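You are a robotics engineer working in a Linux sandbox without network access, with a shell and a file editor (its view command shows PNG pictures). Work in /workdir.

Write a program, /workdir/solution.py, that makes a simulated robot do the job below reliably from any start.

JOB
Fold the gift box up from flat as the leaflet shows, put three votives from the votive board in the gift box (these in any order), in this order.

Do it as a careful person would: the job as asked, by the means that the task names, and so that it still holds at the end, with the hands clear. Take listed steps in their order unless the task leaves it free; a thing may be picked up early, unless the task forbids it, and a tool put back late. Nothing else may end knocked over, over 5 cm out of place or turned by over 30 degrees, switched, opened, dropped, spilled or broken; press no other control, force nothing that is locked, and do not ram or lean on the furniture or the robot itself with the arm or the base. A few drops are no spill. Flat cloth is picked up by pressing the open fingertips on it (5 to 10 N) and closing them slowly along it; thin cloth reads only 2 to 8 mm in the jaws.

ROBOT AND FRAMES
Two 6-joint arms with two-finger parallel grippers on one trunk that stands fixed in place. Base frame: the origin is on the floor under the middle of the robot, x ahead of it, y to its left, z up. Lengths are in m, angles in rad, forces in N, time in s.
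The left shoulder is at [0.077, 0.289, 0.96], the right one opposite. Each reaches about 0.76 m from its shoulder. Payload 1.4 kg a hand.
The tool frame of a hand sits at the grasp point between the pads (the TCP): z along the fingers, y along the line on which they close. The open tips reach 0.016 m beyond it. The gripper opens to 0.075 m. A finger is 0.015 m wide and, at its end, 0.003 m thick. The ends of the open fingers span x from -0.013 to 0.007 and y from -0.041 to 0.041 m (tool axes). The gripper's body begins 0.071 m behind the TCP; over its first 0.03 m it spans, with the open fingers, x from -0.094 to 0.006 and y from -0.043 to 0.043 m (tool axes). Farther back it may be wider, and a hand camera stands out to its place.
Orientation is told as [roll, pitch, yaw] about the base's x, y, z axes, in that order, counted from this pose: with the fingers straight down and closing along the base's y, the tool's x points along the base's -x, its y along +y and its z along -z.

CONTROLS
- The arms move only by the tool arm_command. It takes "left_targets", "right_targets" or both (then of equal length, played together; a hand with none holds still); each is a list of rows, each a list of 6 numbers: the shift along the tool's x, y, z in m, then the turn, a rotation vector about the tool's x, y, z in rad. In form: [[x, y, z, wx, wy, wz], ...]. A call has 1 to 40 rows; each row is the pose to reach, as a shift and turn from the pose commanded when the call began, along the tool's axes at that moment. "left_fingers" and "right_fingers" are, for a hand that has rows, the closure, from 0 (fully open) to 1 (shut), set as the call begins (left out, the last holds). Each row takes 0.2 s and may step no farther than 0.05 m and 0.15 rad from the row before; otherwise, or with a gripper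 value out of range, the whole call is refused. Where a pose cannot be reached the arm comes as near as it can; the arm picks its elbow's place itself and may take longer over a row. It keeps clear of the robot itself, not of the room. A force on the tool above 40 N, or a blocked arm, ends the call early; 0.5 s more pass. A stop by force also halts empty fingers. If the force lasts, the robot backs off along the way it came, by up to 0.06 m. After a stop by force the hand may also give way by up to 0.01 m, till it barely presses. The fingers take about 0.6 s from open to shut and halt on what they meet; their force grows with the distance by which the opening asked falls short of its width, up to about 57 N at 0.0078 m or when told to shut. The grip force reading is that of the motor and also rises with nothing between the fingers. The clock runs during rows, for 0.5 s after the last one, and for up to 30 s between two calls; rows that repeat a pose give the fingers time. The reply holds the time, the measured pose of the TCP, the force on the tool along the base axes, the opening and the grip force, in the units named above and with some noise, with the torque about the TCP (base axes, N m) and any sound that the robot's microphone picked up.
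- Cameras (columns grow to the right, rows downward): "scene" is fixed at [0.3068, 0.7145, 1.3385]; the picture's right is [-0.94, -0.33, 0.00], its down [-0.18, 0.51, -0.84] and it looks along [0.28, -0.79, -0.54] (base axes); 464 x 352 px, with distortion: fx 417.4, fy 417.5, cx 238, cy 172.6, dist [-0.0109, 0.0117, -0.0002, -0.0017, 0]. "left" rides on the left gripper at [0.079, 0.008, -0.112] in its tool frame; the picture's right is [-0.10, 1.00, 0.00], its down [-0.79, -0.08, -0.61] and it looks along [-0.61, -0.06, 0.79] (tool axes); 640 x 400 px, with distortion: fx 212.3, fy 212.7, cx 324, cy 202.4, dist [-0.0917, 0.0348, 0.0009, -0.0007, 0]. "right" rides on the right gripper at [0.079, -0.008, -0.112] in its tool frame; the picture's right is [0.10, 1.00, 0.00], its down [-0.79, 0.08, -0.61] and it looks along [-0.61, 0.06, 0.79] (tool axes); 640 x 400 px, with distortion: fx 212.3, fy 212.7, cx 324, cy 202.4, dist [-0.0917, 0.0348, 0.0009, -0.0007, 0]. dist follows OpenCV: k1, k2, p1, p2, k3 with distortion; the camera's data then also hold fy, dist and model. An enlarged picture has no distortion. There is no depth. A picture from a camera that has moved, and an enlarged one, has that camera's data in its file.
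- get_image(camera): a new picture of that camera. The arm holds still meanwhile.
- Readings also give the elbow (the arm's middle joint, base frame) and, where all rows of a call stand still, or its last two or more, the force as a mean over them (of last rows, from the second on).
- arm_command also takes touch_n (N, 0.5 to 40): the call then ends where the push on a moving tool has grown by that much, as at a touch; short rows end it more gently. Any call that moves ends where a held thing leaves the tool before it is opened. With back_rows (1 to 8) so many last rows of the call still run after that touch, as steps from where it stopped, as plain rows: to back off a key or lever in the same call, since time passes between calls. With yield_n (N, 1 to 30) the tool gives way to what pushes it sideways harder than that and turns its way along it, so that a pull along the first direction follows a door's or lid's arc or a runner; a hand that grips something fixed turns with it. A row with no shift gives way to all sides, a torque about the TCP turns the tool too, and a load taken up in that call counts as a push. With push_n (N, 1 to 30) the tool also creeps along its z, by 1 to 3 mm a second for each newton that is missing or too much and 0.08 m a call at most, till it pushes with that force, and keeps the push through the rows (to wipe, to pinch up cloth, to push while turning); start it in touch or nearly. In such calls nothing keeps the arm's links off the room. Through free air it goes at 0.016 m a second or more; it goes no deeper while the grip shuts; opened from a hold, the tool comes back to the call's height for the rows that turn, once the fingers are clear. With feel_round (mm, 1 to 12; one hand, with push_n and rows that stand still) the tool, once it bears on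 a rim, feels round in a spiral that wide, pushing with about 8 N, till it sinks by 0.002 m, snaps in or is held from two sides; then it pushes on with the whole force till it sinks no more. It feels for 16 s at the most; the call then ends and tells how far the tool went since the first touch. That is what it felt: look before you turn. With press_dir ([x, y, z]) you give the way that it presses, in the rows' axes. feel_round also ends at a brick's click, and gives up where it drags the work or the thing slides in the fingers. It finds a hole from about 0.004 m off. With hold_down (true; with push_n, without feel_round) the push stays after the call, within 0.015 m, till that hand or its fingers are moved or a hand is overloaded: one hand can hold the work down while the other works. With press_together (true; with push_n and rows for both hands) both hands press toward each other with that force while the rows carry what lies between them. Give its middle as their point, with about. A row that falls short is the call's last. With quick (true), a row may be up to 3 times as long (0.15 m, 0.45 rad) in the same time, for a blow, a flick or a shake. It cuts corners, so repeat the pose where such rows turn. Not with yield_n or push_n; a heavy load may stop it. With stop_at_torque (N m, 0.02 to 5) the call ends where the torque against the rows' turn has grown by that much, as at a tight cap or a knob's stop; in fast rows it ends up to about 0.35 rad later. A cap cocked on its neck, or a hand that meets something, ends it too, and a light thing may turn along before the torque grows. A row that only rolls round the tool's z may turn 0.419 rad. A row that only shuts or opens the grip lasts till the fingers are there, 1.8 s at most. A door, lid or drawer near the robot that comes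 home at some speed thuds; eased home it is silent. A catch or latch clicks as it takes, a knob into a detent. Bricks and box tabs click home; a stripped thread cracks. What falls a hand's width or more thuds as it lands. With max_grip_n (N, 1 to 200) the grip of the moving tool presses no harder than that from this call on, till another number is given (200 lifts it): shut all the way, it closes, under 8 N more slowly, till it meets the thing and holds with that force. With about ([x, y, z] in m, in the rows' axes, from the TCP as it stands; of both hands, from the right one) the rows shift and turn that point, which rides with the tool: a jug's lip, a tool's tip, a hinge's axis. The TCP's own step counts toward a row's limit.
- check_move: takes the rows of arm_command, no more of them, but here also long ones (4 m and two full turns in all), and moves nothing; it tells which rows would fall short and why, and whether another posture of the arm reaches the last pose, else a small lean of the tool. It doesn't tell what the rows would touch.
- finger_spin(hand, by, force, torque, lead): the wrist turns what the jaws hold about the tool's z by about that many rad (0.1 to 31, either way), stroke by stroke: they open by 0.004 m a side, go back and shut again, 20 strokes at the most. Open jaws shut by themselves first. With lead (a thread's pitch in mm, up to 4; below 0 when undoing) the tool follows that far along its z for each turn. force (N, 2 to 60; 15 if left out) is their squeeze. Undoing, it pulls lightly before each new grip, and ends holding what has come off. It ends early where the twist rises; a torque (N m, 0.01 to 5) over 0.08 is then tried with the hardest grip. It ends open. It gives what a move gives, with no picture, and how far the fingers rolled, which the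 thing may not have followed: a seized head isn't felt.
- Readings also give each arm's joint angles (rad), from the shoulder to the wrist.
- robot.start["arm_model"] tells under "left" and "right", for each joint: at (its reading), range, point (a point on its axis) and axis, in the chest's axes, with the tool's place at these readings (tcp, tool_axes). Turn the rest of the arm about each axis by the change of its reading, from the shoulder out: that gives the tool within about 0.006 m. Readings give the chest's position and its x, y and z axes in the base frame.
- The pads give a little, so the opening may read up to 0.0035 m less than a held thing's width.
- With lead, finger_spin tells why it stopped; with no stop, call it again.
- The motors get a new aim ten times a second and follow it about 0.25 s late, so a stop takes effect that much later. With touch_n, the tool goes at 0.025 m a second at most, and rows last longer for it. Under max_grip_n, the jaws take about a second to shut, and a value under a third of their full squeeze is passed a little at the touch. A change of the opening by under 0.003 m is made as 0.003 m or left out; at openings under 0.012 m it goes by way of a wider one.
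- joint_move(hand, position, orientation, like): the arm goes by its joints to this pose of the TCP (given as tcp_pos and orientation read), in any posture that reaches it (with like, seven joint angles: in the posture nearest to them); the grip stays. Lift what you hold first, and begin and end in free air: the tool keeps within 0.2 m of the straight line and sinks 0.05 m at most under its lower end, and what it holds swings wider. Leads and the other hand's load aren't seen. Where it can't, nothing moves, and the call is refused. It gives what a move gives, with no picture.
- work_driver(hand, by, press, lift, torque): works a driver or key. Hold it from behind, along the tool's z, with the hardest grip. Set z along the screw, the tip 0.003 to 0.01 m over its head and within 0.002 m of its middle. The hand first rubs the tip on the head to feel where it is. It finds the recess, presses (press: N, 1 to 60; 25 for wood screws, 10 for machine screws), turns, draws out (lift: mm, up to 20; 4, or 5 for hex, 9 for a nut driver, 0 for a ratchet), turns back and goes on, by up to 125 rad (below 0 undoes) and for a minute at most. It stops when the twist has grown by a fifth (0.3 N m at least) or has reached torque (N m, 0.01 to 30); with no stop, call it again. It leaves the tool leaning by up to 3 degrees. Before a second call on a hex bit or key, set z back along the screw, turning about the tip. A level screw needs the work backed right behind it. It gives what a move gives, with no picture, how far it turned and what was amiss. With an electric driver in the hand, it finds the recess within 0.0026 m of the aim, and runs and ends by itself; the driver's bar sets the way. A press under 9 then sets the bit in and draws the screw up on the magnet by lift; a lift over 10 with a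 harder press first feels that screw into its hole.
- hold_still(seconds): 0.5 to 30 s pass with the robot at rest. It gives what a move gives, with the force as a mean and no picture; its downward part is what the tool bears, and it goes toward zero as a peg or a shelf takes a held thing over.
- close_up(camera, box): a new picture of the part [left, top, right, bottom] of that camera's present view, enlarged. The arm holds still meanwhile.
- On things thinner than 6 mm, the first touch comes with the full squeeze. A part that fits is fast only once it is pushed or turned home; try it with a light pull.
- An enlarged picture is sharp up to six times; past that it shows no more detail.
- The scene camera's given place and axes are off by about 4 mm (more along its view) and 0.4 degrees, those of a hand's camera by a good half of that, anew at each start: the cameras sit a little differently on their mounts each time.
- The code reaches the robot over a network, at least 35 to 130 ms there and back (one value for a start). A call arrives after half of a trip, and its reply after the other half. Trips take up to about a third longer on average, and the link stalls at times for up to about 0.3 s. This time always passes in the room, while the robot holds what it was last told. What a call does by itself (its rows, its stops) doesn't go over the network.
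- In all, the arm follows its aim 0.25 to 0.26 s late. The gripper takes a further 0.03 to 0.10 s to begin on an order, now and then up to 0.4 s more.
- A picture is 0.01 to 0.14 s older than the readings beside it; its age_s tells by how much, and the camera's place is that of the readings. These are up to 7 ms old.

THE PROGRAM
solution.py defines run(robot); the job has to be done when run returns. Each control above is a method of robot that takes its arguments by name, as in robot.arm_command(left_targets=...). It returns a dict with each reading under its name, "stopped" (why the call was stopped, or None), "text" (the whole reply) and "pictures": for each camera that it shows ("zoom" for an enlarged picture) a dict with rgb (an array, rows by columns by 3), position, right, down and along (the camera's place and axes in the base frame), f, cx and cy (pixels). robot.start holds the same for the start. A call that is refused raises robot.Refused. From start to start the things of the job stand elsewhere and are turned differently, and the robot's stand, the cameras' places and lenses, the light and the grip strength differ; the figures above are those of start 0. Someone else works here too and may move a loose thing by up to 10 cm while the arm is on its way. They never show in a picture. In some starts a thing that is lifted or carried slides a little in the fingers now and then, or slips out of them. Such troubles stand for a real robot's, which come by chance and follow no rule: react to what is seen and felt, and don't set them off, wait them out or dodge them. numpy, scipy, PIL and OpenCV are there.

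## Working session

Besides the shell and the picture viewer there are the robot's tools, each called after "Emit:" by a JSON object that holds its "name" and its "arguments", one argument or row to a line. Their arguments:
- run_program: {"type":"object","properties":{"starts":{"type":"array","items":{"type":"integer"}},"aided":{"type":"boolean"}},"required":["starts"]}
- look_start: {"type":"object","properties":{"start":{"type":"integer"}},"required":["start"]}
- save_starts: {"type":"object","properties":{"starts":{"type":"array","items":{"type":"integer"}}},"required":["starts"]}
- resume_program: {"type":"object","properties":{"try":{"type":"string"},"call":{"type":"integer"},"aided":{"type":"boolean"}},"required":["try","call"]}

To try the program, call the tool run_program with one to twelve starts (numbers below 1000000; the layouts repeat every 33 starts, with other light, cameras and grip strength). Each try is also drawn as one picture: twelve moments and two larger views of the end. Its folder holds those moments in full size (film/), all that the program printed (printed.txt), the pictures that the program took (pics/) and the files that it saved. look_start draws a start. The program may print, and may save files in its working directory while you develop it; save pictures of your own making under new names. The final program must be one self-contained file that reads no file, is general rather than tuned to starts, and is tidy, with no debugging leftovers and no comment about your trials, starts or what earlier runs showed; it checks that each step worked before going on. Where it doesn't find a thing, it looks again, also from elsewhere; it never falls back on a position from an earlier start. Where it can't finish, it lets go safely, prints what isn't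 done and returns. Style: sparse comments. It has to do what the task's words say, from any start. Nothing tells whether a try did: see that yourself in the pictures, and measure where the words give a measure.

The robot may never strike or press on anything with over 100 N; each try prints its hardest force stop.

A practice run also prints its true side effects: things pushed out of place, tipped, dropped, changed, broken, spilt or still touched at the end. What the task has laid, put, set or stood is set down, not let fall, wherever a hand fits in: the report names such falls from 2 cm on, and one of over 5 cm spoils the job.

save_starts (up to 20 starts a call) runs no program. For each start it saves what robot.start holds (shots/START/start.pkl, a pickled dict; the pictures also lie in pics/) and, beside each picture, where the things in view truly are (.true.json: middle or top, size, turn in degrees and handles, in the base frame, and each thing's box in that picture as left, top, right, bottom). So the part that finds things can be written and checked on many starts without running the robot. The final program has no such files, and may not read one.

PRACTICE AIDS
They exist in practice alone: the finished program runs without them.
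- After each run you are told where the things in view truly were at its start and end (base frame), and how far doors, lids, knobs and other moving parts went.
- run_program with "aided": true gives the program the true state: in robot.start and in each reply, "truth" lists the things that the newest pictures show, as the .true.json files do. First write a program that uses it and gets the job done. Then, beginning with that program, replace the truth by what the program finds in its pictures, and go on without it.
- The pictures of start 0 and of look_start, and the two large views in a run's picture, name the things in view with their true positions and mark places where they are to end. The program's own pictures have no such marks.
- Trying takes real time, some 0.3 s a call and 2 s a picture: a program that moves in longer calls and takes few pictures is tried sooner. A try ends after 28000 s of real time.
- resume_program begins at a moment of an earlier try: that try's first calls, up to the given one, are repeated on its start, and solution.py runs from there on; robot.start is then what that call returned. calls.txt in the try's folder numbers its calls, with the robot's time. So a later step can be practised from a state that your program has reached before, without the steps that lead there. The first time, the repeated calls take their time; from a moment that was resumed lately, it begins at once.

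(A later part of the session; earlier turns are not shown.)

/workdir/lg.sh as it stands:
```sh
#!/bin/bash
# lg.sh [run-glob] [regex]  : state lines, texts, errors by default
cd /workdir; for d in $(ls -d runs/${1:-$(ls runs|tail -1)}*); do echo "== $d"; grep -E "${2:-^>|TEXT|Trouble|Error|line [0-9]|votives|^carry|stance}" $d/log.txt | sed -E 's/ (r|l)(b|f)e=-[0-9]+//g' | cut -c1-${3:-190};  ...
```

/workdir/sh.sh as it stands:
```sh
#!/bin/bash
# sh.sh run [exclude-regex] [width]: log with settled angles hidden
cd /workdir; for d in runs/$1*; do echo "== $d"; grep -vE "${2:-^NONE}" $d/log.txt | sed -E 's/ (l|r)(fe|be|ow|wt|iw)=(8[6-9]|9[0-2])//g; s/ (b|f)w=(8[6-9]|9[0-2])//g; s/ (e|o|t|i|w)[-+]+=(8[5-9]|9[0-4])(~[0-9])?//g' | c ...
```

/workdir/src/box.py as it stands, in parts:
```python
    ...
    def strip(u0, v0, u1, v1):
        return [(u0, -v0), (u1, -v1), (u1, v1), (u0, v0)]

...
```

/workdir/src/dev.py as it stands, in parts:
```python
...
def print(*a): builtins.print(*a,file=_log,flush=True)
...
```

Emit:
{"name": "run_program", "arguments": {
  "starts": [12,3,28,5],
  "aided": true
}}

```text
start 12: the program ran to its end; ended at 833 s after 513 calls; force stops 0; side effects: none; picture: runs/084_start12/film.png
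truly, at the start (base frame, m): gift box middle [0.442, 0.194, 0.741], turned -88.0 degrees; votive middle [0.404, -0.104, 0.769], turned -88.0 degrees; gift box inside top [0.446, 0.194, 0.743], turned -88.0 degrees; votive middle [0.578, -0.098, 0.769], turned -88.0 degrees; votive middle [0.491, -0.101, 0.769], turned -88.0 degrees; gift box front wall middle [0.359, 0.191, 0.741], turned to -0.0 degrees (shut 90.0, open 0.0); gift box right front ear middle [0.365, 0.066, 0.741], turned to -0.0 degrees (shut 90.0, open 0.0); gift box left front ear middle [0.355, 0.315, 0.741], turned to -0.0 degrees (shut 90.0, open 0.0); gift box right outer wall middle [0.447, 0.064, 0.741], turned to 0.0 degrees (shut 90.0, open 0.0); gift box right wall top middle [0.449, 0.034, 0.741], turned to -0.0 degrees (shut 90.0, open 0.0); gift box left outer wall middle [0.436, 0.324, 0.741], turned to 0.0 degrees (shut 90.0, open 0.0); gift box right inner wall middle [0.45, 0.005, 0.741], turned to -0.0 degrees (shut 90.0, open 0.0); gift box left wall top middle [0.435, 0.354, 0.741], turned to -0.0 degrees (shut 90.0, open 0.0); gift box back wall middle [0.525, 0.198, 0.741], turned to -0.0 degrees (shut 90.0, open 0.0); gift box left inner wall middle [0.434, 0.383, 0.741], turned to -0.0 degrees (shut 90.0, open 0.0); gift box right back ear middle [0.529, 0.073, 0.741], turned to -0.0 degrees (shut 90.0, open 0.0)
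truly, at the end (base frame, m): gift box middle [0.399, 0.057, 0.741], turned 88.0 degrees; votive middle [0.396, 0.118, 0.766], turned -21.0 degrees; gift box inside top [0.395, 0.057, 0.743], turned 88.0 degrees; votive middle [0.395, 0.055, 0.766], turned -20.0 degrees; votive middle [0.391, -0.005, 0.766], turned -22.0 degrees; mailing box middle [0.523, 0.532, 0.762], turned 177.0 degrees; gift box right wall top middle [0.402, 0.157, 0.795], turned to 88.1 degrees (shut 90.0, open 0.0); gift box right back ear middle [0.371, 0.157, 0.767], turned to 89.5 degrees (shut 90.0, open 0.0); gift box left wall top middle [0.397, -0.044, 0.795], turned to 88.2 degrees (shut 90.0, open 0.0); gift box right outer wall middle [0.402, 0.16, 0.768], turned to 89.5 degrees (shut 90.0, open 0.0); gift box right inner wall middle [0.402, 0.153, 0.769], turned to 91.2 degrees (shut 90.0, open 0.0); gift box left outer wall middle [0.397, -0.047, 0.768], turned to 89.5 degrees (shut 90.0, open 0.0); gift box left inner wall middle [0.397, -0.04, 0.769], turned to 91.1 degrees (shut 90.0, open 0.0); gift box right front ear middle [0.434, 0.156, 0.766], turned to 89.5 degrees (shut 90.0, open 0.0); votive board middle [0.491, -0.101, 0.743], turned -88.0 degrees; gift box back wall middle [0.343, 0.058, 0.768], turned to 90.4 degrees (shut 90.0, open 0.0)
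truly, parts that move: gift box front wall turns from 90 (shut) to 0 (open) degrees: -0 at the start, -0 to 163.1 on the way, 90.6 at the end; gift box right front ear turns from 90 (shut) to 0 (open) degrees: -0 at the start, -78.1 to 169.4 on the way, 89.5 at the end; gift box left front ear turns from 90 (shut) to 0 (open) degrees: -0 at the start, -78.1 to 172 on the way, 89.5 at the end; gift box right outer wall turns from 90 (shut) to 0 (open) degrees: 0 at the start, -5.5 to 90.5 on the way, 89.5 at the end; gift box right wall top turns from 90 (shut) to 0 (open) degrees: -0 at the start, -0 to 99.9 on the way, 88.1 at the end; gift box left outer wall turns from 90 (shut) to 0 (open) degrees: 0 at the start, 0 to 90.5 on the way, 89.5 at the end; gift box right inner wall turns from 90 (shut) to 0 (open) degrees: -0 at the start, -0 to 110.8 on the way, 91.2 at the end; gift box left wall top turns from 90 (shut) to 0 (open) degrees: -0 at the start, -0 to 99.7 on the way, 88.2 at the end

start 3: the program ran to its end; ended at 865 s after 527 calls; force stops 1, the hardest at 40 N; side effects: none; picture: runs/084_start3/film.png
truly, at the start (base frame, m): gift box middle [0.454, 0.12, 0.741], turned -102.0 degrees; votive middle [0.535, -0.159, 0.769], turned 99.0 degrees; gift box inside top [0.457, 0.119, 0.743], turned -102.0 degrees; votive middle [0.363, -0.186, 0.769], turned 99.0 degrees; votive middle [0.449, -0.172, 0.769], turned 99.0 degrees; gift box front wall middle [0.372, 0.137, 0.741], turned to -0.0 degrees (shut 90.0, open 0.0); votive board middle [0.449, -0.172, 0.743], turned 99.0 degrees; gift box right front ear middle [0.348, 0.015, 0.741], turned to -0.0 degrees (shut 90.0, open 0.0); gift box right inner wall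 middle [0.416, -0.065, 0.741], turned to -0.0 degrees (shut 90.0, open 0.0); gift box right wall top middle [0.421, -0.036, 0.741], turned to -0.0 degrees (shut 90.0, open 0.0); gift box right outer wall middle [0.427, -0.007, 0.741], turned to 0.0 degrees (shut 90.0, open 0.0); gift box left front ear middle [0.398, 0.259, 0.741], turned to -0.0 degrees (shut 90.0, open 0.0); gift box right back ear middle [0.509, -0.018, 0.741], turned to -0.0 degrees (shut 90.0, open 0.0); gift box left outer wall middle [0.48, 0.248, 0.741], turned to 0.0 degrees (shut 90.0, open 0.0); gift box back wall middle [0.535, 0.104, 0.741], turned to -0.0 degrees (shut 90.0, open 0.0); gift box left wall top middle [0.486, 0.277, 0.741], turned to -0.0 degrees (shut 90.0, open 0.0)
truly, at the end (base frame, m): gift box middle [0.396, -0.007, 0.741], turned 89.0 degrees; votive middle [0.394, 0.054, 0.766], turned 169.0 degrees; gift box inside top [0.392, -0.007, 0.743], turned 89.0 degrees; votive middle [0.392, -0.003, 0.766], turned 167.0 degrees; votive middle [0.389, -0.063, 0.766], turned 177.0 degrees; gift box left wall top middle [0.394, -0.107, 0.795], turned to 89.1 degrees (shut 90.0, open 0.0); mailing box middle [0.485, 0.542, 0.762], turned -35.0 degrees; gift box left outer wall middle [0.394, -0.111, 0.768], turned to 89.5 degrees (shut 90.0, open 0.0); votive board middle [0.449, -0.172, 0.743], turned 99.0 degrees; gift box left inner wall middle [0.394, -0.103, 0.769], turned to 90.1 degrees (shut 90.0, open 0.0); gift box back wall middle [0.34, -0.006, 0.768], turned to 90.7 degrees (shut 90.0, open 0.0); gift box right wall top middle [0.399, 0.093, 0.795], turned to 88.9 degrees (shut 90.0, open 0.0); gift box right back ear middle [0.367, 0.094, 0.766], turned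 to 89.5 degrees (shut 90.0, open 0.0); gift box right outer wall middle [0.399, 0.097, 0.768], turned to 89.5 degrees (shut 90.0, open 0.0); gift box right inner wall middle [0.399, 0.089, 0.769], turned to 90.3 degrees (shut 90.0, open 0.0); gift box front wall middle [0.453, -0.008, 0.768], turned to 90.6 degrees (shut 90.0, open 0.0)
truly, parts that move: gift box front wall turns from 90 (shut) to 0 (open) degrees: -0 at the start, -0 to 158.6 on the way, 90.6 at the end; gift box right front ear turns from 90 (shut) to 0 (open) degrees: -0 at the start, -59.1 to 171.5 on the way, 89.5 at the end; gift box right inner wall turns from 90 (shut) to 0 (open) degrees: -0 at the start, -0 to 111 on the way, 90.3 at the end; gift box right wall top turns from 90 (shut) to 0 (open) degrees: -0 at the start, -0 to 100.1 on the way, 88.9 at the end; gift box right outer wall turns from 90 (shut) to 0 (open) degrees: 0 at the start, -6.9 to 90.6 on the way, 89.5 at the end; gift box left front ear turns from 90 (shut) to 0 (open) degrees: -0 at the start, -59.1 to 172 on the way, 89.5 at the end; gift box right back ear turns from 90 (shut) to 0 (open) degrees: -0 at the start, -47.6 to 172 on the way, 89.5 at the end; gift box left outer wall turns from 90 (shut) to 0 (open) degrees: 0 at the start, -0.1 to 90.5 on the way, 89.5 at the end

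start 28: the program ran to its end; ended at 882 s after 514 calls; force stops 0; side effects: none; picture: runs/084_start28/film.png
truly, at the start (base frame, m): gift box middle [0.516, 0.168, 0.741], turned 122.0 degrees; votive middle [0.7, -0.109, 0.769], turned -81.0 degrees; gift box inside top [0.512, 0.166, 0.743], turned 122.0 degrees; votive middle [0.528, -0.137, 0.769], turned -81.0 degrees; votive middle [0.614, -0.123, 0.769], turned -81.0 degrees; gift box right back ear middle [0.38, 0.229, 0.741], turned to 0.0 degrees (shut 90.0, open 0.0); gift box back wall middle [0.446, 0.123, 0.741], turned to -0.0 degrees (shut 90.0, open 0.0); gift box right outer wall middle [0.446, 0.278, 0.741], turned to 0.0 degrees (shut 90.0, open 0.0); gift box right wall top middle [0.43, 0.303, 0.741], turned to -0.0 degrees (shut 90.0, open 0.0); gift box right inner wall middle [0.415, 0.328, 0.741], turned to -0.0 degrees (shut 90.0, open 0.0); gift box right front ear middle [0.518, 0.317, 0.741], turned to 0.0 degrees (shut 90.0, open 0.0); gift box left back ear middle [0.513, 0.019, 0.741], turned to 0.0 degrees (shut 90.0, open 0.0); gift box front wall middle [0.586, 0.212, 0.741], turned to -0.0 degrees (shut 90.0, open 0.0); gift box left outer wall middle [0.585, 0.058, 0.741], turned to 0.0 degrees (shut 90.0, open 0.0); votive board middle [0.614, -0.123, 0.743], turned -81.0 degrees; gift box left wall top middle [0.601, 0.033, 0.742], turned to -0.0 degrees (shut 90.0, open 0.0)
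truly, at the end (base frame, m): gift box middle [0.425, 0.055, 0.741], turned -93.0 degrees; votive middle [0.42, 0.11, 0.766], turned -21.0 degrees; gift box inside top [0.429, 0.055, 0.743], turned -93.0 degrees; votive middle [0.419, 0.051, 0.766], turned -10.0 degrees; votive middle [0.7, -0.109, 0.769], turned -81.0 degrees; gift box left wall top middle [0.429, 0.155, 0.795], turned to 88.6 degrees (shut 90.0, open 0.0); gift box left outer wall middle [0.429, 0.158, 0.768], turned to 89.5 degrees (shut 90.0, open 0.0); gift box left inner wall middle [0.429, 0.151, 0.769], turned to 90.7 degrees (shut 90.0, open 0.0); mailing box middle [0.614, 0.59, 0.762], turned 149.0 degrees; gift box front wall middle [0.369, 0.058, 0.768], turned to 90.7 degrees (shut 90.0, open 0.0); gift box right wall top middle [0.42, -0.045, 0.795], turned to 89.7 degrees (shut 90.0, open 0.0); gift box right outer wall middle [0.42, -0.048, 0.768], turned to 89.5 degrees (shut 90.0, open 0.0); gift box right inner wall middle [0.42, -0.041, 0.769], turned to 89.5 degrees (shut 90.0, open 0.0)
truly, parts that move: gift box right back ear turns from 90 (shut) to 0 (open) degrees: 0 at the start, -21.4 to 172 on the way, 89.5 at the end; gift box back wall turns from 90 (shut) to 0 (open) degrees: -0 at the start, -0 to 146.8 on the way, 89.4 at the end; gift box right outer wall turns from 90 (shut) to 0 (open) degrees: 0 at the start, -0.1 to 90.5 on the way, 89.5 at the end; gift box right wall top turns from 90 (shut) to 0 (open) degrees: -0 at the start, -0 to 99.9 on the way, 89.7 at the end; gift box right inner wall turns from 90 (shut) to 0 (open) degrees: -0 at the start, -0 to 105.2 on the way, 89.5 at the end; gift box right front ear turns from 90 (shut) to 0 (open) degrees: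 0 at the start, -50.8 to 165.8 on the way, 89.5 at the end; gift box left back ear turns from 90 (shut) to 0 (open) degrees: 0 at the start, -21.4 to 172 on the way, 89.5 at the end; gift box front wall turns from 90 (shut) to 0 (open) degrees: -0 at the start, -0 to 156.1 on the way, 90.7 at the end

start 5: the program ran to its end; ended at 1198 s after 809 calls; force stops 1, the hardest at 40 N; side effects: fb board was pushed out of place; picture: runs/084_start5/film.png
truly, at the start (base frame, m): gift box middle [0.501, 0.304, 0.741], turned 82.0 degrees; votive middle [0.585, 0.003, 0.769], turned -177.0 degrees; gift box inside top [0.497, 0.305, 0.743], turned 82.0 degrees; votive middle [0.589, -0.084, 0.769], turned -177.0 degrees; votive middle [0.593, -0.171, 0.769], turned -177.0 degrees; gift box left back ear middle [0.402, 0.193, 0.741], turned to 0.0 degrees (shut 90.0, open 0.0); gift box back wall middle [0.419, 0.316, 0.741], turned to -0.0 degrees (shut 90.0, open 0.0); gift box left outer wall middle [0.482, 0.176, 0.741], turned to 0.0 degrees (shut 90.0, open 0.0); gift box left wall top middle [0.478, 0.146, 0.741], turned to -0.0 degrees (shut 90.0, open 0.0); gift box left inner wall middle [0.474, 0.117, 0.741], turned to -0.0 degrees (shut 90.0, open 0.0); gift box left front ear middle [0.564, 0.169, 0.741], turned to -0.0 degrees (shut 90.0, open 0.0); gift box right back ear middle [0.438, 0.439, 0.741], turned to -0.0 degrees (shut 90.0, open 0.0); gift box front wall middle [0.583, 0.292, 0.741], turned to -0.0 degrees (shut 90.0, open 0.0); gift box right outer wall middle [0.52, 0.433, 0.741], turned to 0.0 degrees (shut 90.0, open 0.0)
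truly, at the end (base frame, m): gift box middle [0.451, -0.003, 0.741], turned -92.0 degrees; votive middle [0.446, 0.051, 0.766], turned -82.0 degrees; gift box inside top [0.455, -0.003, 0.743], turned -92.0 degrees; votive middle [0.443, -0.008, 0.766], turned -79.0 degrees; votive middle [0.439, -0.071, 0.766], turned -58.0 degrees; gift box right wall top middle [0.447, -0.103, 0.795], turned to 89.5 degrees (shut 90.0, open 0.0); gift box right outer wall middle [0.446, -0.106, 0.768], turned to 89.5 degrees (shut 90.0, open 0.0); gift box right inner wall middle [0.447, -0.099, 0.769], turned to 89.7 degrees (shut 90.0, open 0.0); gift box left wall top middle [0.454, 0.098, 0.795], turned to 89.1 degrees (shut 90.0, open 0.0); votive board middle [0.594, -0.209, 0.743], turned -151.0 degrees; gift box left front ear middle [0.423, 0.099, 0.767], turned to 89.5 degrees (shut 90.0, open 0.0); mailing box middle [0.545, 0.664, 0.762], turned 164.0 degrees; gift box front wall middle [0.394, 0.0, 0.768], turned to 90.0 degrees (shut 90.0, open 0.0); gift box left outer wall middle [0.455, 0.101, 0.768], turned to 89.5 degrees (shut 90.0, open 0.0); gift box left inner wall middle [0.454, 0.094, 0.769], turned to 90.1 degrees (shut 90.0, open 0.0); gift box left back ear middle [0.486, 0.096, 0.766], turned to 89.5 degrees (shut 90.0, open 0.0)
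truly, parts that move: gift box left back ear turns from 90 (shut) to 0 (open) degrees: 0 at the start, -52 to 172 on the way, 89.5 at the end; gift box back wall turns from 90 (shut) to 0 (open) degrees: -0 at the start, -0 to 156.3 on the way, 90.6 at the end; gift box left outer wall turns from 90 (shut) to 0 (open) degrees: 0 at the start, -2.7 to 90.5 on the way, 89.5 at the end; gift box left wall top turns from 90 (shut) to 0 (open) degrees: -0 at the start, -0.3 to 100 on the way, 89.1 at the end; gift box left inner wall turns from 90 (shut) to 0 (open) degrees: -0 at the start, -0.1 to 110.3 on the way, 90.1 at the end; gift box left front ear turns from 90 (shut) to 0 (open) degrees: -0 at the start, -34.4 to 172 on the way, 89.5 at the end; gift box right back ear turns from 90 (shut) to 0 (open) degrees: -0 at the start, -52 to 172 on the way, 89.5 at the end; gift box front wall turns from 90 (shut) to 0 (open) degrees: -0 at the start, -0 to 151.3 on the way, 90 at the end
```

```bash
cd /workdir; ./lg.sh 084 "^>|TEXT|Trouble|Error|LOST|folded" 150
```

```text
== runs/084_start12
> wall-1_1 #32 clicks 0 fw=13 box 0.441 0.194 -88
> wall-1_2 #50 clicks 0 fw=22 box 0.439 0.194 -87
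> wall-1_3 #68 clicks 0 fw=28 box 0.438 0.194 -87
> wall-1_4 #87 clicks 0 fw=64 box 0.442 0.194 -88
> wall-1_5 #103 clicks 0 fw=79 box 0.443 0.193 -87
> wall-1_6 #124 clicks 0 fw=92 box 0.435 0.194 -86
> wall1_1 #150 clicks 0 bw=11 fw=90 box 0.390 0.194 -51
> wall1_2 #168 clicks 0 bw=20 fw=90 box 0.391 0.195 -51
> wall1_3 #186 clicks 0 bw=25 fw=90 box 0.393 0.196 -51
> wall1_4 #203 clicks 0 bw=59 fw=90 box 0.388 0.191 -51
> wall1_5 #221 clicks 0 bw=85 fw=90 box 0.383 0.188 -50
> held_1 #248 clicks 0 bw=85 fw=90 box 0.398 0.160 -88
> ears_1 #270 clicks 0 bw=88 fw=90 lbe=86 lfe=89 box 0.398 0.160 -88
> flap_1 #285 clicks 0 bw=87 fw=91 lfe=89 liw=1 low=39 lwt=1 row=1 box 0.398 0.159 -87
> rolled_1 #300 clicks 0 bw=87 fw=91 lbe=90 lfe=90 liw=60 low=90 lwt=98 row=1 box 0.398 0.159 -87
  TEXT heard: click, click
> end_1 #322 clicks 2 bw=88 fw=91 lbe=90 lfe=90 liw=91 low=90 lwt=88 box 0.398 0.159 -87
> held_2 #341 clicks 2 bw=90 fw=91 lbe=90 lfe=90 liw=91 low=90 lwt=88 box 0.402 0.165 91
> ears_2 #363 clicks 2 bw=91 fw=91 lbe=90 lfe=90 liw=91 low=90 lwt=88 rbe=89 rfe=87 box 0.402 0.165 91
> flap_2 #378 clicks 0 bw=90 fw=91 lbe=90 lfe=90 liw=91 low=90 lwt=88 rbe=89 riw=1 row=38 rwt=1 box 0.402 0.161 91
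> rolled_2 #393 clicks 0 bw=90 lbe=90 lfe=90 liw=91 low=90 lwt=88 rbe=90 rfe=90 riw=59 row=90 rwt=99 box 0.402 0.161 91
  TEXT heard: click, click
> end_2 #414 clicks 2 bw=90 fw=91 lbe=90 lwt=88 rbe=90 rfe=90 riw=91 row=90 rwt=88 box 0.402 0.161 91
> fill_1 #435 clicks 2 bw=90 fw=91 lbe=90 lfe=90 liw=91 low=90 lwt=88 rbe=90 riw=91 row=90 rwt=88 box 0.399 0.057 88
> fill_2 #462 clicks 2 bw=90 fw=91 lbe=90 lfe=90 liw=91 low=90 lwt=88 rbe=90 riw=91 row=90 rwt=88 box 0.399 0.057 88
> fill_3 #488 clicks 2 bw=90 fw=91 lbe=90 lfe=90 liw=91 low=90 lwt=88 rbe=90 riw=91 row=90 rwt=88 box 0.399 0.057 88
> fill_4 #511 clicks 2 bw=90 fw=91 lbe=90 lfe=90 liw=91 low=90 lwt=88 rbe=90 riw=91 row=90 rwt=88 box 0.399 0.057 88
The box is folded and holds three votives.
== runs/084_start28
> wall-1_1 #29 clicks 0 bw=13 box 0.515 0.168 122
> wall-1_2 #47 clicks 0 bw=22 box 0.514 0.167 122
> wall-1_3 #62 clicks 0 bw=27 box 0.513 0.166 123
> wall-1_4 #82 clicks 0 bw=33 box 0.520 0.169 122
> wall-1_5 #100 clicks 0 bw=64 box 0.534 0.179 124
> wall-1_6 #116 clicks 0 bw=78 box 0.537 0.182 124
> wall1_1 #142 clicks 0 bw=82 fw=12 box 0.430 0.172 133
> wall1_2 #159 clicks 0 bw=81 fw=22 box 0.431 0.173 134
> wall1_3 #177 clicks 0 bw=81 fw=27 box 0.430 0.173 134
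> wall1_4 #194 clicks 0 bw=81 fw=33 box 0.421 0.162 134
> wall1_5 #213 clicks 0 bw=81 fw=63 box 0.408 0.147 136
> wall1_6 #241 clicks 0 bw=81 fw=90 box 0.428 0.173 132
> held_1 #264 clicks 0 bw=89 fw=89 box 0.433 0.116 95
> ears_1 #286 clicks 0 bw=89 fw=90 rbe=89 rfe=85 box 0.434 0.117 95
> flap_1 #298 clicks 0 bw=89 fw=88 low=1 rbe=89 riw=1 row=39 rwt=1 box 0.435 0.117 95
> rolled_1 #313 clicks 0 bw=89 fw=88 low=1 rbe=89 rfe=89 riw=61 row=89 rwt=98 box 0.435 0.117 95
  TEXT stopped in row 2 (right hand): the arm was blocked; the commanded pose is now the measured one
  TEXT heard: click, click
> end_1 #335 clicks 2 bw=88 fw=88 rbe=90 rfe=90 riw=90 row=89 rwt=90 box 0.434 0.116 95
> held_2 #355 clicks 2 bw=88 fw=90 rbe=90 riw=90 row=89 rwt=90 box 0.430 0.097 -88
> ears_2 #377 clicks 2 bw=89 fw=91 lbe=89 lfe=88 rbe=90 riw=90 row=90 rwt=90 box 0.430 0.098 -88 t1
> flap_2 #388 clicks 0 bw=89 fw=91 lbe=89 lfe=88 liw=1 low=38 lwt=1 rbe=90 riw=90 row=90 rwt=90 box 0.431 0.095 -89
> rolled_2 #403 clicks 0 bw=89 fw=91 lbe=90 lfe=90 liw=61 low=89 lwt=98 rbe=90 riw=90 row=90 rwt=90 box 0.431 0.095 -89
  TEXT heard: click, click
> end_2 #434 clicks 2 bw=89 fw=90 lbe=90 lfe=90 liw=91 low=90 lwt=89 riw=90 row=90 rwt=90 box 0.432 0.095 -89
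> fill_1 #454 clicks 2 bw=89 fw=91 lbe=90 lfe=90 liw=91 low=90 lwt=89 rbe=90 riw=90 row=90 rwt=90 box 0.425 0.055 -93
> fill_2 #481 clicks 2 bw=89 fw=91 lbe=90 lfe=90 liw=91 low=90 lwt=89 rbe=90 riw=90 row=90 rwt=90 box 0.425 0.055 -93
> fill_3 #505 clicks 2 bw=89 fw=91 lbe=90 lfe=90 liw=91 low=90 lwt=89 rbe=90 riw=90 row=90 rwt=90 box 0.425 0.055 -93
Trouble in putting the votives in: a votive is out of reach
    raise Trouble("a votive is out of reach")
<run_path>.Trouble: a votive is out of reach
> trouble_1 #507 clicks 2 bw=89 fw=91 lfe=90 liw=91 low=90 lwt=89 rbe=90 riw=90 row=90 rwt=90 box 0.425 0.055 -93
  TEXT right hand out of reach, approached as far as the arm can: row 18 (row 18: the arm would meet the other arm; short by 0.006 m and 0.017 rad)
Trouble in putting the votives in: an arm fell short of its aim
    raise Trouble("an arm fell short of its aim")
<run_path>.Trouble: an arm fell short of its aim
> trouble_2 #512 clicks 2 bw=89 fw=91 lbe=90 lfe=90 liw=91 low=90 lwt=89 rbe=90 riw=90 row=90 rwt=90 box 0.425 0.055 -93
== runs/084_start3
> wall-1_1 #29 clicks 0 fw=10 box 0.453 0.120 -102
> wall-1_2 #47 clicks 0 fw=18 box 0.452 0.121 -101
  TEXT stopped in row 10 (left hand): the force on the tool passed its limit at 40 N (the readings are from after the stop); the commanded pose is now
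> wall-1_3 #64 clicks 0 fw=25 box 0.457 0.119 -102
> wall-1_4 #80 clicks 0 fw=29 box 0.456 0.119 -102
> wall-1_5 #99 clicks 0 fw=63 box 0.457 0.119 -102
> wall-1_6 #116 clicks 0 fw=80 box 0.455 0.121 -101
> wall-1_7 #137 clicks 0 fw=89 box 0.447 0.122 -100
> wall1_1 #162 clicks 0 bw=13 fw=89 box 0.391 0.119 -50
> wall1_2 #177 clicks 0 bw=21 fw=89 box 0.391 0.119 -50
> wall1_3 #194 clicks 0 bw=27 fw=89 box 0.392 0.120 -50
> wall1_4 #213 clicks 0 bw=62 fw=89 box 0.384 0.112 -50
> wall1_5 #232 clicks 0 bw=86 fw=89 box 0.379 0.110 -49
> held_1 #257 clicks 0 bw=86 fw=91 box 0.394 0.088 -87
> ears_1 #279 clicks 0 bw=89 fw=92 lbe=87 lfe=89 box 0.394 0.089 -87
> flap_1 #294 clicks 0 bw=89 fw=91 lbe=87 lfe=89 liw=1 low=39 lwt=1 box 0.395 0.088 -87
> rolled_1 #309 clicks 0 bw=88 fw=91 lbe=90 lfe=90 liw=57 low=90 lwt=100 box 0.395 0.088 -87
  TEXT heard: click, click
> end_1 #332 clicks 2 fw=91 lbe=90 lfe=90 liw=90 low=90 lwt=89 box 0.396 0.088 -87
> held_2 #360 clicks 2 bw=90 fw=91 lbe=90 lfe=90 liw=90 low=90 lwt=89 box 0.403 0.049 92
> ears_2 #382 clicks 2 bw=90 fw=91 lbe=90 lfe=90 liw=90 low=90 lwt=89 rbe=90 rfe=88 box 0.402 0.050 92
> flap_2 #394 clicks 0 bw=90 fw=91 lbe=90 lfe=90 liw=90 low=90 lwt=89 rbe=90 rfe=88 riw=1 row=39 rwt=1 box 0.403 0.046 92
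> rolled_2 #409 clicks 0 bw=90 fw=91 lbe=90 lfe=90 liw=90 low=90 lwt=89 rbe=90 rfe=90 riw=61 row=89 rwt=98 box 0.403 0.046 92
  TEXT heard: click, click
> end_2 #430 clicks 2 lbe=90 lfe=90 liw=90 low=90 lwt=89 rbe=90 rfe=90 riw=90 row=90 rwt=89 box 0.406 0.047 91
> fill_1 #450 clicks 2 bw=91 fw=91 lbe=90 lfe=90 liw=90 low=90 lwt=89 rbe=90 rfe=90 riw=90 row=90 rwt=89 box 0.396 -0.007 89
> fill_2 #474 clicks 2 bw=91 fw=91 lbe=90 lfe=90 liw=90 low=90 lwt=89 rbe=90 riw=90 row=90 rwt=89 box 0.396 -0.007 89
> fill_3 #499 clicks 2 bw=91 fw=91 lbe=90 lfe=90 liw=90 low=90 lwt=89 rbe=90 riw=90 row=90 rwt=89 box 0.396 -0.007 89
> fill_4 #525 clicks 2 bw=91 fw=91 lbe=90 lfe=90 liw=90 low=90 lwt=89 rbe=90 riw=90 row=90 rwt=89 box 0.396 -0.007 89
The box is folded and holds three votives.
== runs/084_start5
> wall-1_1 #28 clicks 0 bw=14 box 0.499 0.304 82
> wall-1_2 #46 clicks 0 bw=22 box 0.497 0.305 82
> wall-1_3 #64 clicks 0 bw=26 box 0.495 0.305 82
  TEXT stopped in row 1 (left hand): the force on the tool passed its limit at 40 N (the readings are from after the stop); the commanded pose is now 
> wall-1_4 #83 clicks 0 bw=43 box 0.499 0.304 82
> wall-1_5 #102 clicks 0 bw=64 box 0.505 0.304 83
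> wall-1_6 #118 clicks 0 bw=78 box 0.502 0.304 84
> wall-1_7 #136 clicks 0 bw=87 box 0.494 0.305 86
> wall1_1 #161 clicks 0 bw=89 box 0.451 0.259 130
> wall1_2 #179 clicks 0 bw=89 box 0.448 0.253 131
> wall1_3 #197 clicks 0 bw=89 box 0.448 0.252 131
> wall1_4 #214 clicks 0 bw=89 box 0.450 0.252 131
> wall1_5 #230 clicks 0 bw=89 box 0.452 0.253 131
> wall1_6 #248 clicks 0 bw=89 box 0.453 0.252 131
> wall1_7 #264 clicks 0 bw=89 box 0.454 0.253 132
> wall1_8 #282 clicks 0 bw=89 box 0.456 0.253 132
> wall1_9 #299 clicks 0 bw=89 box 0.457 0.252 132
> wall1_10 #317 clicks 0 bw=89 box 0.458 0.251 132
> wall1_11 #332 clicks 0 bw=89 box 0.460 0.252 132
> wall1_12 #347 clicks 0 bw=89 box 0.461 0.252 132
> wall1_13 #364 clicks 0 bw=89 box 0.462 0.251 132
> wall1_14 #382 clicks 0 bw=89 fw=4 box 0.462 0.250 132
Trouble in raising the back wall: a long wall does not stay up
    raise Trouble("a long wall does not stay up")
<run_path>.Trouble: a long wall does not stay up
> trouble_1 #382 clicks 0 bw=89 fw=4 box 0.462 0.250 132
> wall1_15 #406 clicks 0 bw=89 fw=12 box 0.463 0.248 133
> wall1_16 #424 clicks 0 bw=89 fw=21 box 0.463 0.249 133
> wall1_17 #442 clicks 0 bw=89 fw=25 box 0.464 0.250 133
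> wall1_18 #462 clicks 0 bw=89 fw=31 box 0.463 0.248 134
> wall1_19 #478 clicks 0 bw=89 fw=61 box 0.455 0.234 135
> wall1_20 #498 clicks 0 bw=88 fw=82 box 0.449 0.231 137
> held_1 #525 clicks 0 bw=90 fw=82 box 0.442 0.197 104
> ears_1 #547 clicks 0 bw=90 fw=86 low=1 rbe=89 rfe=84 box 0.442 0.196 104
> flap_1 #558 clicks 0 bw=91 fw=85 rbe=89 riw=1 row=40 rwt=1 box 0.440 0.196 104
> rolled_1 #573 clicks 0 bw=91 fw=86 rbe=90 rfe=89 riw=67 row=89 rwt=94 box 0.440 0.196 104
  TEXT heard: click, click
> end_1 #597 clicks 2 bw=91 fw=88 rbe=90 rfe=90 riw=90 row=90 rwt=90 box 0.439 0.196 104
> held_2 #615 clicks 2 bw=91 fw=90 rbe=90 rfe=90 riw=90 row=90 rwt=90 box 0.440 0.162 -77
> ears_2 #637 clicks 2 bw=91 fw=90 lbe=88 lfe=89 rbe=90 rfe=90 riw=90 row=90 rwt=90 box 0.440 0.163 -77 t1
  LOST HOLD 2.5 0.020826744694163013
> flap_2 #671 clicks 0 bw=91 fw=90 lfe=89 liw=1 low=38 lwt=1 rbe=90 rfe=90 riw=90 row=90 rwt=90 box 0.452 0.161 -79
> rolled_2 #686 clicks 0 fw=90 lbe=90 lfe=90 liw=58 low=90 lwt=99 rbe=90 rfe=90 riw=90 row=90 rwt=90 box 0.452 0.161 -79
  TEXT heard: click, click
> end_2 #708 clicks 2 bw=91 fw=90 lbe=90 lfe=90 liw=90 low=90 lwt=89 rwt=90 box 0.452 0.160 -79
> fill_1 #729 clicks 2 bw=91 fw=90 lfe=90 liw=90 low=90 lwt=89 rbe=90 rfe=90 riw=90 row=90 rwt=90 box 0.451 -0.003 -92
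> fill_2 #754 clicks 2 bw=91 fw=90 lfe=90 liw=90 low=90 lwt=89 rbe=90 rfe=90 riw=90 row=90 rwt=90 box 0.451 -0.003 -92
> fill_3 #780 clicks 2 bw=91 fw=90 lfe=90 liw=90 low=90 lwt=89 rbe=90 rfe=90 riw=90 row=90 rwt=90 box 0.451 -0.003 -92
> fill_4 #807 clicks 2 bw=91 fw=90 lfe=90 liw=90 low=90 lwt=89 rbe=90 rfe=90 riw=90 row=90 rwt=90 box 0.451 -0.003 -92
The box is folded and holds three votives.
```

```bash
cd /workdir; cat > sum.py <<'E'
import sys,glob,re
for d in sorted(glob.glob(f'runs/{sys.argv[1]}*')):
    out=[];last=None
    for l in open(d+'/log.txt'):
        l=l.strip()
        m=re.match(r'> ([a-z]+-?1?)_(\d+) #(\d+)',l)
        if m:
            k=m[1]
            if k.startswith('wall'):
                if k!=last: out.append('|'+k)
                a=[int(v) for v in re.findall(r'\b[fb]w=(-?\d+)',l)]
                out.append(str((max(a) if k=='wall-1' else min(a) if len(a)>1 else 0) if a else 0))
            elif k in('held','end','fill','trouble'): out.append(f'{k}_{m[2]}#{m[3]}')
            last=k
        elif l.startswith('TEXT'):
            out.append('<click>' if 'click' in l else '<'+re.sub(r'stopped in row \d+ |; the commanded.*|\(the readings.*| hand| the','',l[5:])[:70]+'>')
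        elif re.match('Trouble|LOST|The |Not done|[A-Za-z]*Error',l): out.append('['+l[:90]+']')
    print(d[5:],' '.join(out))
E
./sh.sh 084_start5 "NONE" 150 | awk '/^> wall1_1 /,/^> wall1_3 /' | cut -c1-150; ./sh.sh 084_start5 NONE 150 | awk '/^> wall1_14 /,/^> wall1_15 /'; ./sh.sh 084_start5 NONE 150 | awk '/^> end_2 /,/^> fill_3 /'
```

```text
> wall1_1 #161 clicks 0 lbe=-27 rbe=-27 box 0.451 0.259 130
  look#164 l 84 s0.01 0.448 0.259 0.744 -49.3 e--=-27 e-+=-28 w+=4~3 | T lbe=-27 rbe=-27 box 0.451 0.259 130
   hover: +[-65.9 113.0 3.3] -[-66.0 38.2 7.5] al -3.2 w 75.0 N 0 F [ 0  0 -1] lbe=-27 rbe=-27 box 0.451 0.259 130
   press: +[-62.9 112.6 -1.6] -[-61.8 38.0 2.1] al -2.9 w 74.7 N 0 F [-1 -2 23] lbe=-27 rbe=-27 box 0.451 0.259 130
   shut: +[-63.6 106.9 -3.4] -[-62.6 40.1 -0.5] al -2.5 w 66.9 N 16 F [ 0  7 25] lbe=-27 rbe=-27 box 0.451 0.259 130
   roll14: +[-62.8 57.6 2.4] -[-62.4 41.0 -0.4] al 9.6 w 16.9 N 0 F [ 0  2 24] lbe=-27 rbe=-27 box 0.452 0.259 130
   roll27: +[-63.1 37.0 -2.6] -[-63.1 37.0 -2.6] al 23.4 w 0.0 N 41 F [ 1  6 22] lbe=-27 rbe=-27 box 0.452 0.259 130
   open: +[-60.1 101.1 32.2] -[-58.3 34.1 1.2] al 24.8 w 73.9 N 0 F [ 0  2 13] lbe=-27 rbe=-27 box 0.448 0.253 131
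   off: +[-62.4 111.6 82.8] -[-61.8 37.2 76.1] al 5.2 w 74.7 N 0 F [-2 -2  1] lbe=-27 rbe=-27 box 0.448 0.253 131
  look#179 l 112 s0.01 0.446 0.255 0.744 -48.5 e--=-26 e-+=-28 w+=3~15 | T lbe=-27 rbe=-27 box 0.448 0.253 131
> wall1_2 #179 clicks 0 lbe=-27 rbe=-27 box 0.448 0.253 131
  look#182 l 82 s0.01 0.445 0.253 0.744 -48.6 e--=-27 e-+=-28 w+=3~2 | T lbe=-27 rbe=-27 box 0.448 0.253 131
   hover: +[-42.3 110.5 2.6] -[-41.7 35.9 7.5] al -3.7 w 74.7 N 0 F [-2 -2  0] lbe=-27 rbe=-27 box 0.448 0.253 131
   press: +[-40.5 110.9 -1.8] -[-38.2 36.7 1.8] al -2.8 w 74.3 N 0 F [-2 -4 22] lbe=-27 rbe=-27 box 0.448 0.253 131
   shut: +[-39.4 105.8 -3.2] -[-37.8 38.8 -0.4] al -2.4 w 67.1 N 21 F [-1  6 25] lbe=-27 rbe=-27 box 0.448 0.253 131
   roll14: +[-38.8 84.3 8.8] -[-37.8 38.6 -0.8] al 11.9 w 46.7 N 0 F [ 0  5 24] lbe=-27 rbe=-27 box 0.448 0.253 131
   roll27: +[-38.8 37.6 -1.8] -[-38.8 37.6 -1.8] al 21.9 w 0.0 N 0 F [ 1  4 23] lbe=-27 rbe=-27 box 0.449 0.253 131
   open: +[-36.8 106.2 33.1] -[-35.7 39.8 0.9] al 25.9 w 73.9 N 0 F [ 0  2 18] lbe=-27 rbe=-27 box 0.448 0.252 131
   off: +[-35.8 116.6 83.4] -[-35.4 42.0 76.5] al 5.3 w 74.9 N 0 F [-2 -1  0] lbe=-27 rbe=-27 box 0.448 0.252 131
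  look#197 l 107 s0.01 0.446 0.254 0.744 -48.3 e--=-27 e-+=-28 w+=3~15 | T lbe=-27 rbe=-27 box 0.448 0.252 131
> wall1_3 #197 clicks 0 lbe=-27 rbe=-27 box 0.448 0.252 131
> wall1_14 #382 clicks 0 fw=4 lbe=-27 rbe=-27 box 0.462 0.250 132
Trouble in raising the back wall: a long wall does not stay up
Traceback (most recent call last):
  File "solution.py", line 1445, in work
    step()
    ~~~~^^
  File "solution.py", line 1436, in <lambda>
    ("raising the back wall", lambda: job.raise_wall(1)),
                                      ~~~~~~~~~~~~~~^^^
  File "solution.py", line 1043, in raise_wall
    raise Trouble("a long wall does not stay up")
<run_path>.Trouble: a long wall does not stay up

> trouble_1 #382 clicks 0 fw=4 lbe=-27 rbe=-27 box 0.462 0.250 132
  look#390 l 198 s0.05 0.460 0.251 0.741 -46.9 e--=-26 e-+=-29 w+=2~2 | T fw=4 lbe=-27 rbe=-27 box 0.462 0.250 132
  look#393 l 73 s0.01 0.460 0.252 0.742 -46.8 e--=-26 e-+=-29 w+=2 | T fw=4 lbe=-27 rbe=-27 box 0.462 0.250 132
   hover: +[-84.8 112.5 3.6] -[-85.4 37.9 7.7] al -3.1 w 74.7 N 0 F [-3 -3  0] fw=4 lbe=-27 rbe=-27 box 0.462 0.250 132
   press: +[-81.8 114.4 -2.3] -[-82.4 40.2 0.6] al -2.3 w 74.3 N 0 F [ 0 -1 22] fw=4 lbe=-27 rbe=-27 box 0.462 0.250 132
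   shut: +[-81.4 105.8 -3.8] -[-82.0 38.0 -0.7] al -2.6 w 67.8 N 15 F [ 0  5 26] fw=4 lbe=-27 rbe=-27 box 0.463 0.251 132
   roll14: +[-81.6 102.0 13.7] -[-82.1 36.9 -0.9] al 12.6 w 66.7 N 14 F [-1  8 25] fw=22 lbe=-27 rbe=-27 box 0.463 0.251 132
   roll27: +[-82.2 93.4 24.3] -[-81.7 40.8 -1.2] al 25.9 w 58.5 N 9 F [ 0  9 21] fw=36 lbe=-27 rbe=-27 box 0.463 0.250 133
   open: +[-80.7 110.8 35.3] -[-79.2 45.7 0.7] al 28.0 w 73.7 N 0 F [-1  0 17] fw=12 lbe=-27 rbe=-27 box 0.463 0.248 133
   off: +[-80.7 123.0 84.0] -[-80.4 48.8 76.9] al 5.5 w 74.5 N 0 F [-1 -2  0] fw=12 lbe=-27 rbe=-27 box 0.463 0.248 133
  look#406 l 101 s0.01 0.460 0.250 0.742 -46.2 e--=-26 e-+=-29 w+=13~15 | T fw=12 lbe=-27 rbe=-27 box 0.463 0.248 133
> wall1_15 #406 clicks 0 fw=12 lbe=-27 rbe=-27 box 0.463 0.248 133
> end_2 #708 clicks 2 box 0.452 0.160 -79
carry -1 [ 0.055 -0.058  0.036] [-0.31  0.   -0.95] 6 6 [ 0.451  0.    -1.606]
   carried: +[55.0 -58.4 36.3] -[55.0 -55.9 36.2] al 0.6 w 2.5 N 25 F [-1 -1 -2] box 0.450 -0.003 -92 t1
  look#719 r 139 s0.00 0.450 -0.002 0.740 -92.2 | T box 0.451 -0.003 -92
  look#721 r 214 s0.02 0.451 -0.002 0.741 -92.2 | T box 0.451 -0.003 -92
  look#723 r 165 s0.01 0.452 -0.001 0.741 -92.0 | T box 0.451 -0.003 -92
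  look#725 r 180 s0.01 0.452 -0.001 0.740 -92.0 | T box 0.451 -0.003 -92
  look#727 r 105 s0.00 0.451 -0.001 0.740 -92.0 | T box 0.451 -0.003 -92
  look#729 r 225 s0.03 0.453 -0.005 0.740 -92.1 | T box 0.451 -0.003 -92
  votives [ 642 -289][ 7 -4 -2] [ 600 -211][ 6 -3 -2] [ 557 -133][ 4 -2 -2]
> fill_1 #729 clicks 2 box 0.451 -0.003 -92
  votives [ 639 -287][ 4 -2 -2] [ 596 -210][ 2 -2 -2] [ 554 -132][ 1 -1 -2]
  look#733 r 90 s0.00 0.449 -0.000 0.740 -91.9 | T box 0.451 -0.003 -92
  votives 
stance 22.0 -0.029
  votives [ 640 -287][ 5 -2 -3] [ 598 -209][ 4 -1 -4] [ 552 -131][-1  0 -1]
  votives [ 642 -286][ 7 -1 -4] [ 598 -207][ 4  1 -4] [ 553 -128][ 0  3 -4]
   round: +[90.1 98.9 19.6] -[156.3 123.2 19.6] al -0.0 w 70.5 N 0 F [ 1 -3  1] box 0.451 -0.003 -92
   gripped: +[101.5 104.9 18.9] -[143.3 120.3 19.0] al -0.1 w 44.5 N 21 F [ 0 -1  0] box 0.451 -0.003 -92
  look#742 r 61 s0.00 0.449 -0.000 0.740 -92.0 | T box 0.451 -0.003 -92
   moved: +[-65.0 -22.4 93.3] -[-64.4 22.1 93.1] al 0.3 w 44.5 N 21 F [-1  1  0] box 0.451 -0.003 -92
   moved: +[-66.4 -21.8 32.1] -[-66.0 22.7 32.2] al -0.1 w 44.5 N 21 F [ 1 -2  0] box 0.451 -0.003 -92
   put: +[-60.2 -28.2 17.4] -[-59.9 16.3 16.4] al 1.2 w 44.5 N 21 F [ 1 -1  5] box 0.451 -0.003 -92
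  look#754 r 213 s0.03 0.453 -0.004 0.740 -92.1 | T box 0.451 -0.003 -92
  votives [ 642 -287][ 7 -2 -2] [ 599 -210][ 5 -2 -2] [447  51][1 0 1]
> fill_2 #754 clicks 2 box 0.451 -0.003 -92
  votives [ 640 -286][ 5 -1 -2] [446  49][ 0 -2  1] [ 597 -209][ 3 -1 -2]
  look#758 r 115 s0.00 0.449 0.001 0.740 -91.8 | T box 0.451 -0.003 -92
  votives [444  56][-2  5  0]
stance 22.0 -0.029
  votives [ 640 -286][ 5 -1 -5] [ 595 -208][ 1  0 -2]
  votives [ 651 -288][16 -3 -9] [ 595 -206][ 1  2 -2]
   round: +[167.1 147.3 18.9] -[235.3 160.7 18.8] al 0.1 w 69.5 N 0 F [ 1 -3  1] box 0.451 -0.003 -92
   gripped: +[178.4 149.5 19.2] -[222.6 158.2 19.0] al 0.3 w 45.0 N 26 F [ 2 -3  1] box 0.451 -0.003 -92
  look#769 r 57 s0.01 0.450 0.001 0.740 -92.0 | T box 0.451 -0.003 -92
   moved: +[-2.3 -23.9 94.4] -[2.3 20.9 93.9] al 0.5 w 45.0 N 27 F [ 3 -3 -1] box 0.451 -0.003 -92
   moved: +[-3.5 -22.5 31.6] -[1.1 22.3 31.6] al -0.1 w 45.0 N 27 F [ 1 -2  0] box 0.451 -0.003 -92
   put: +[1.6 -29.8 16.9] -[6.3 15.0 15.8] al 1.5 w 45.0 N 27 F [ 0 -2  3] box 0.451 -0.003 -92
  look#780 r 225 s0.04 0.451 -0.002 0.740 -91.7 | T box 0.451 -0.003 -92
  votives [ 641 -284][ 6  1 -2] [445  52][-1  1  1] [442  -7][-1  1  1]
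> fill_3 #780 clicks 2 box 0.451 -0.003 -92
```

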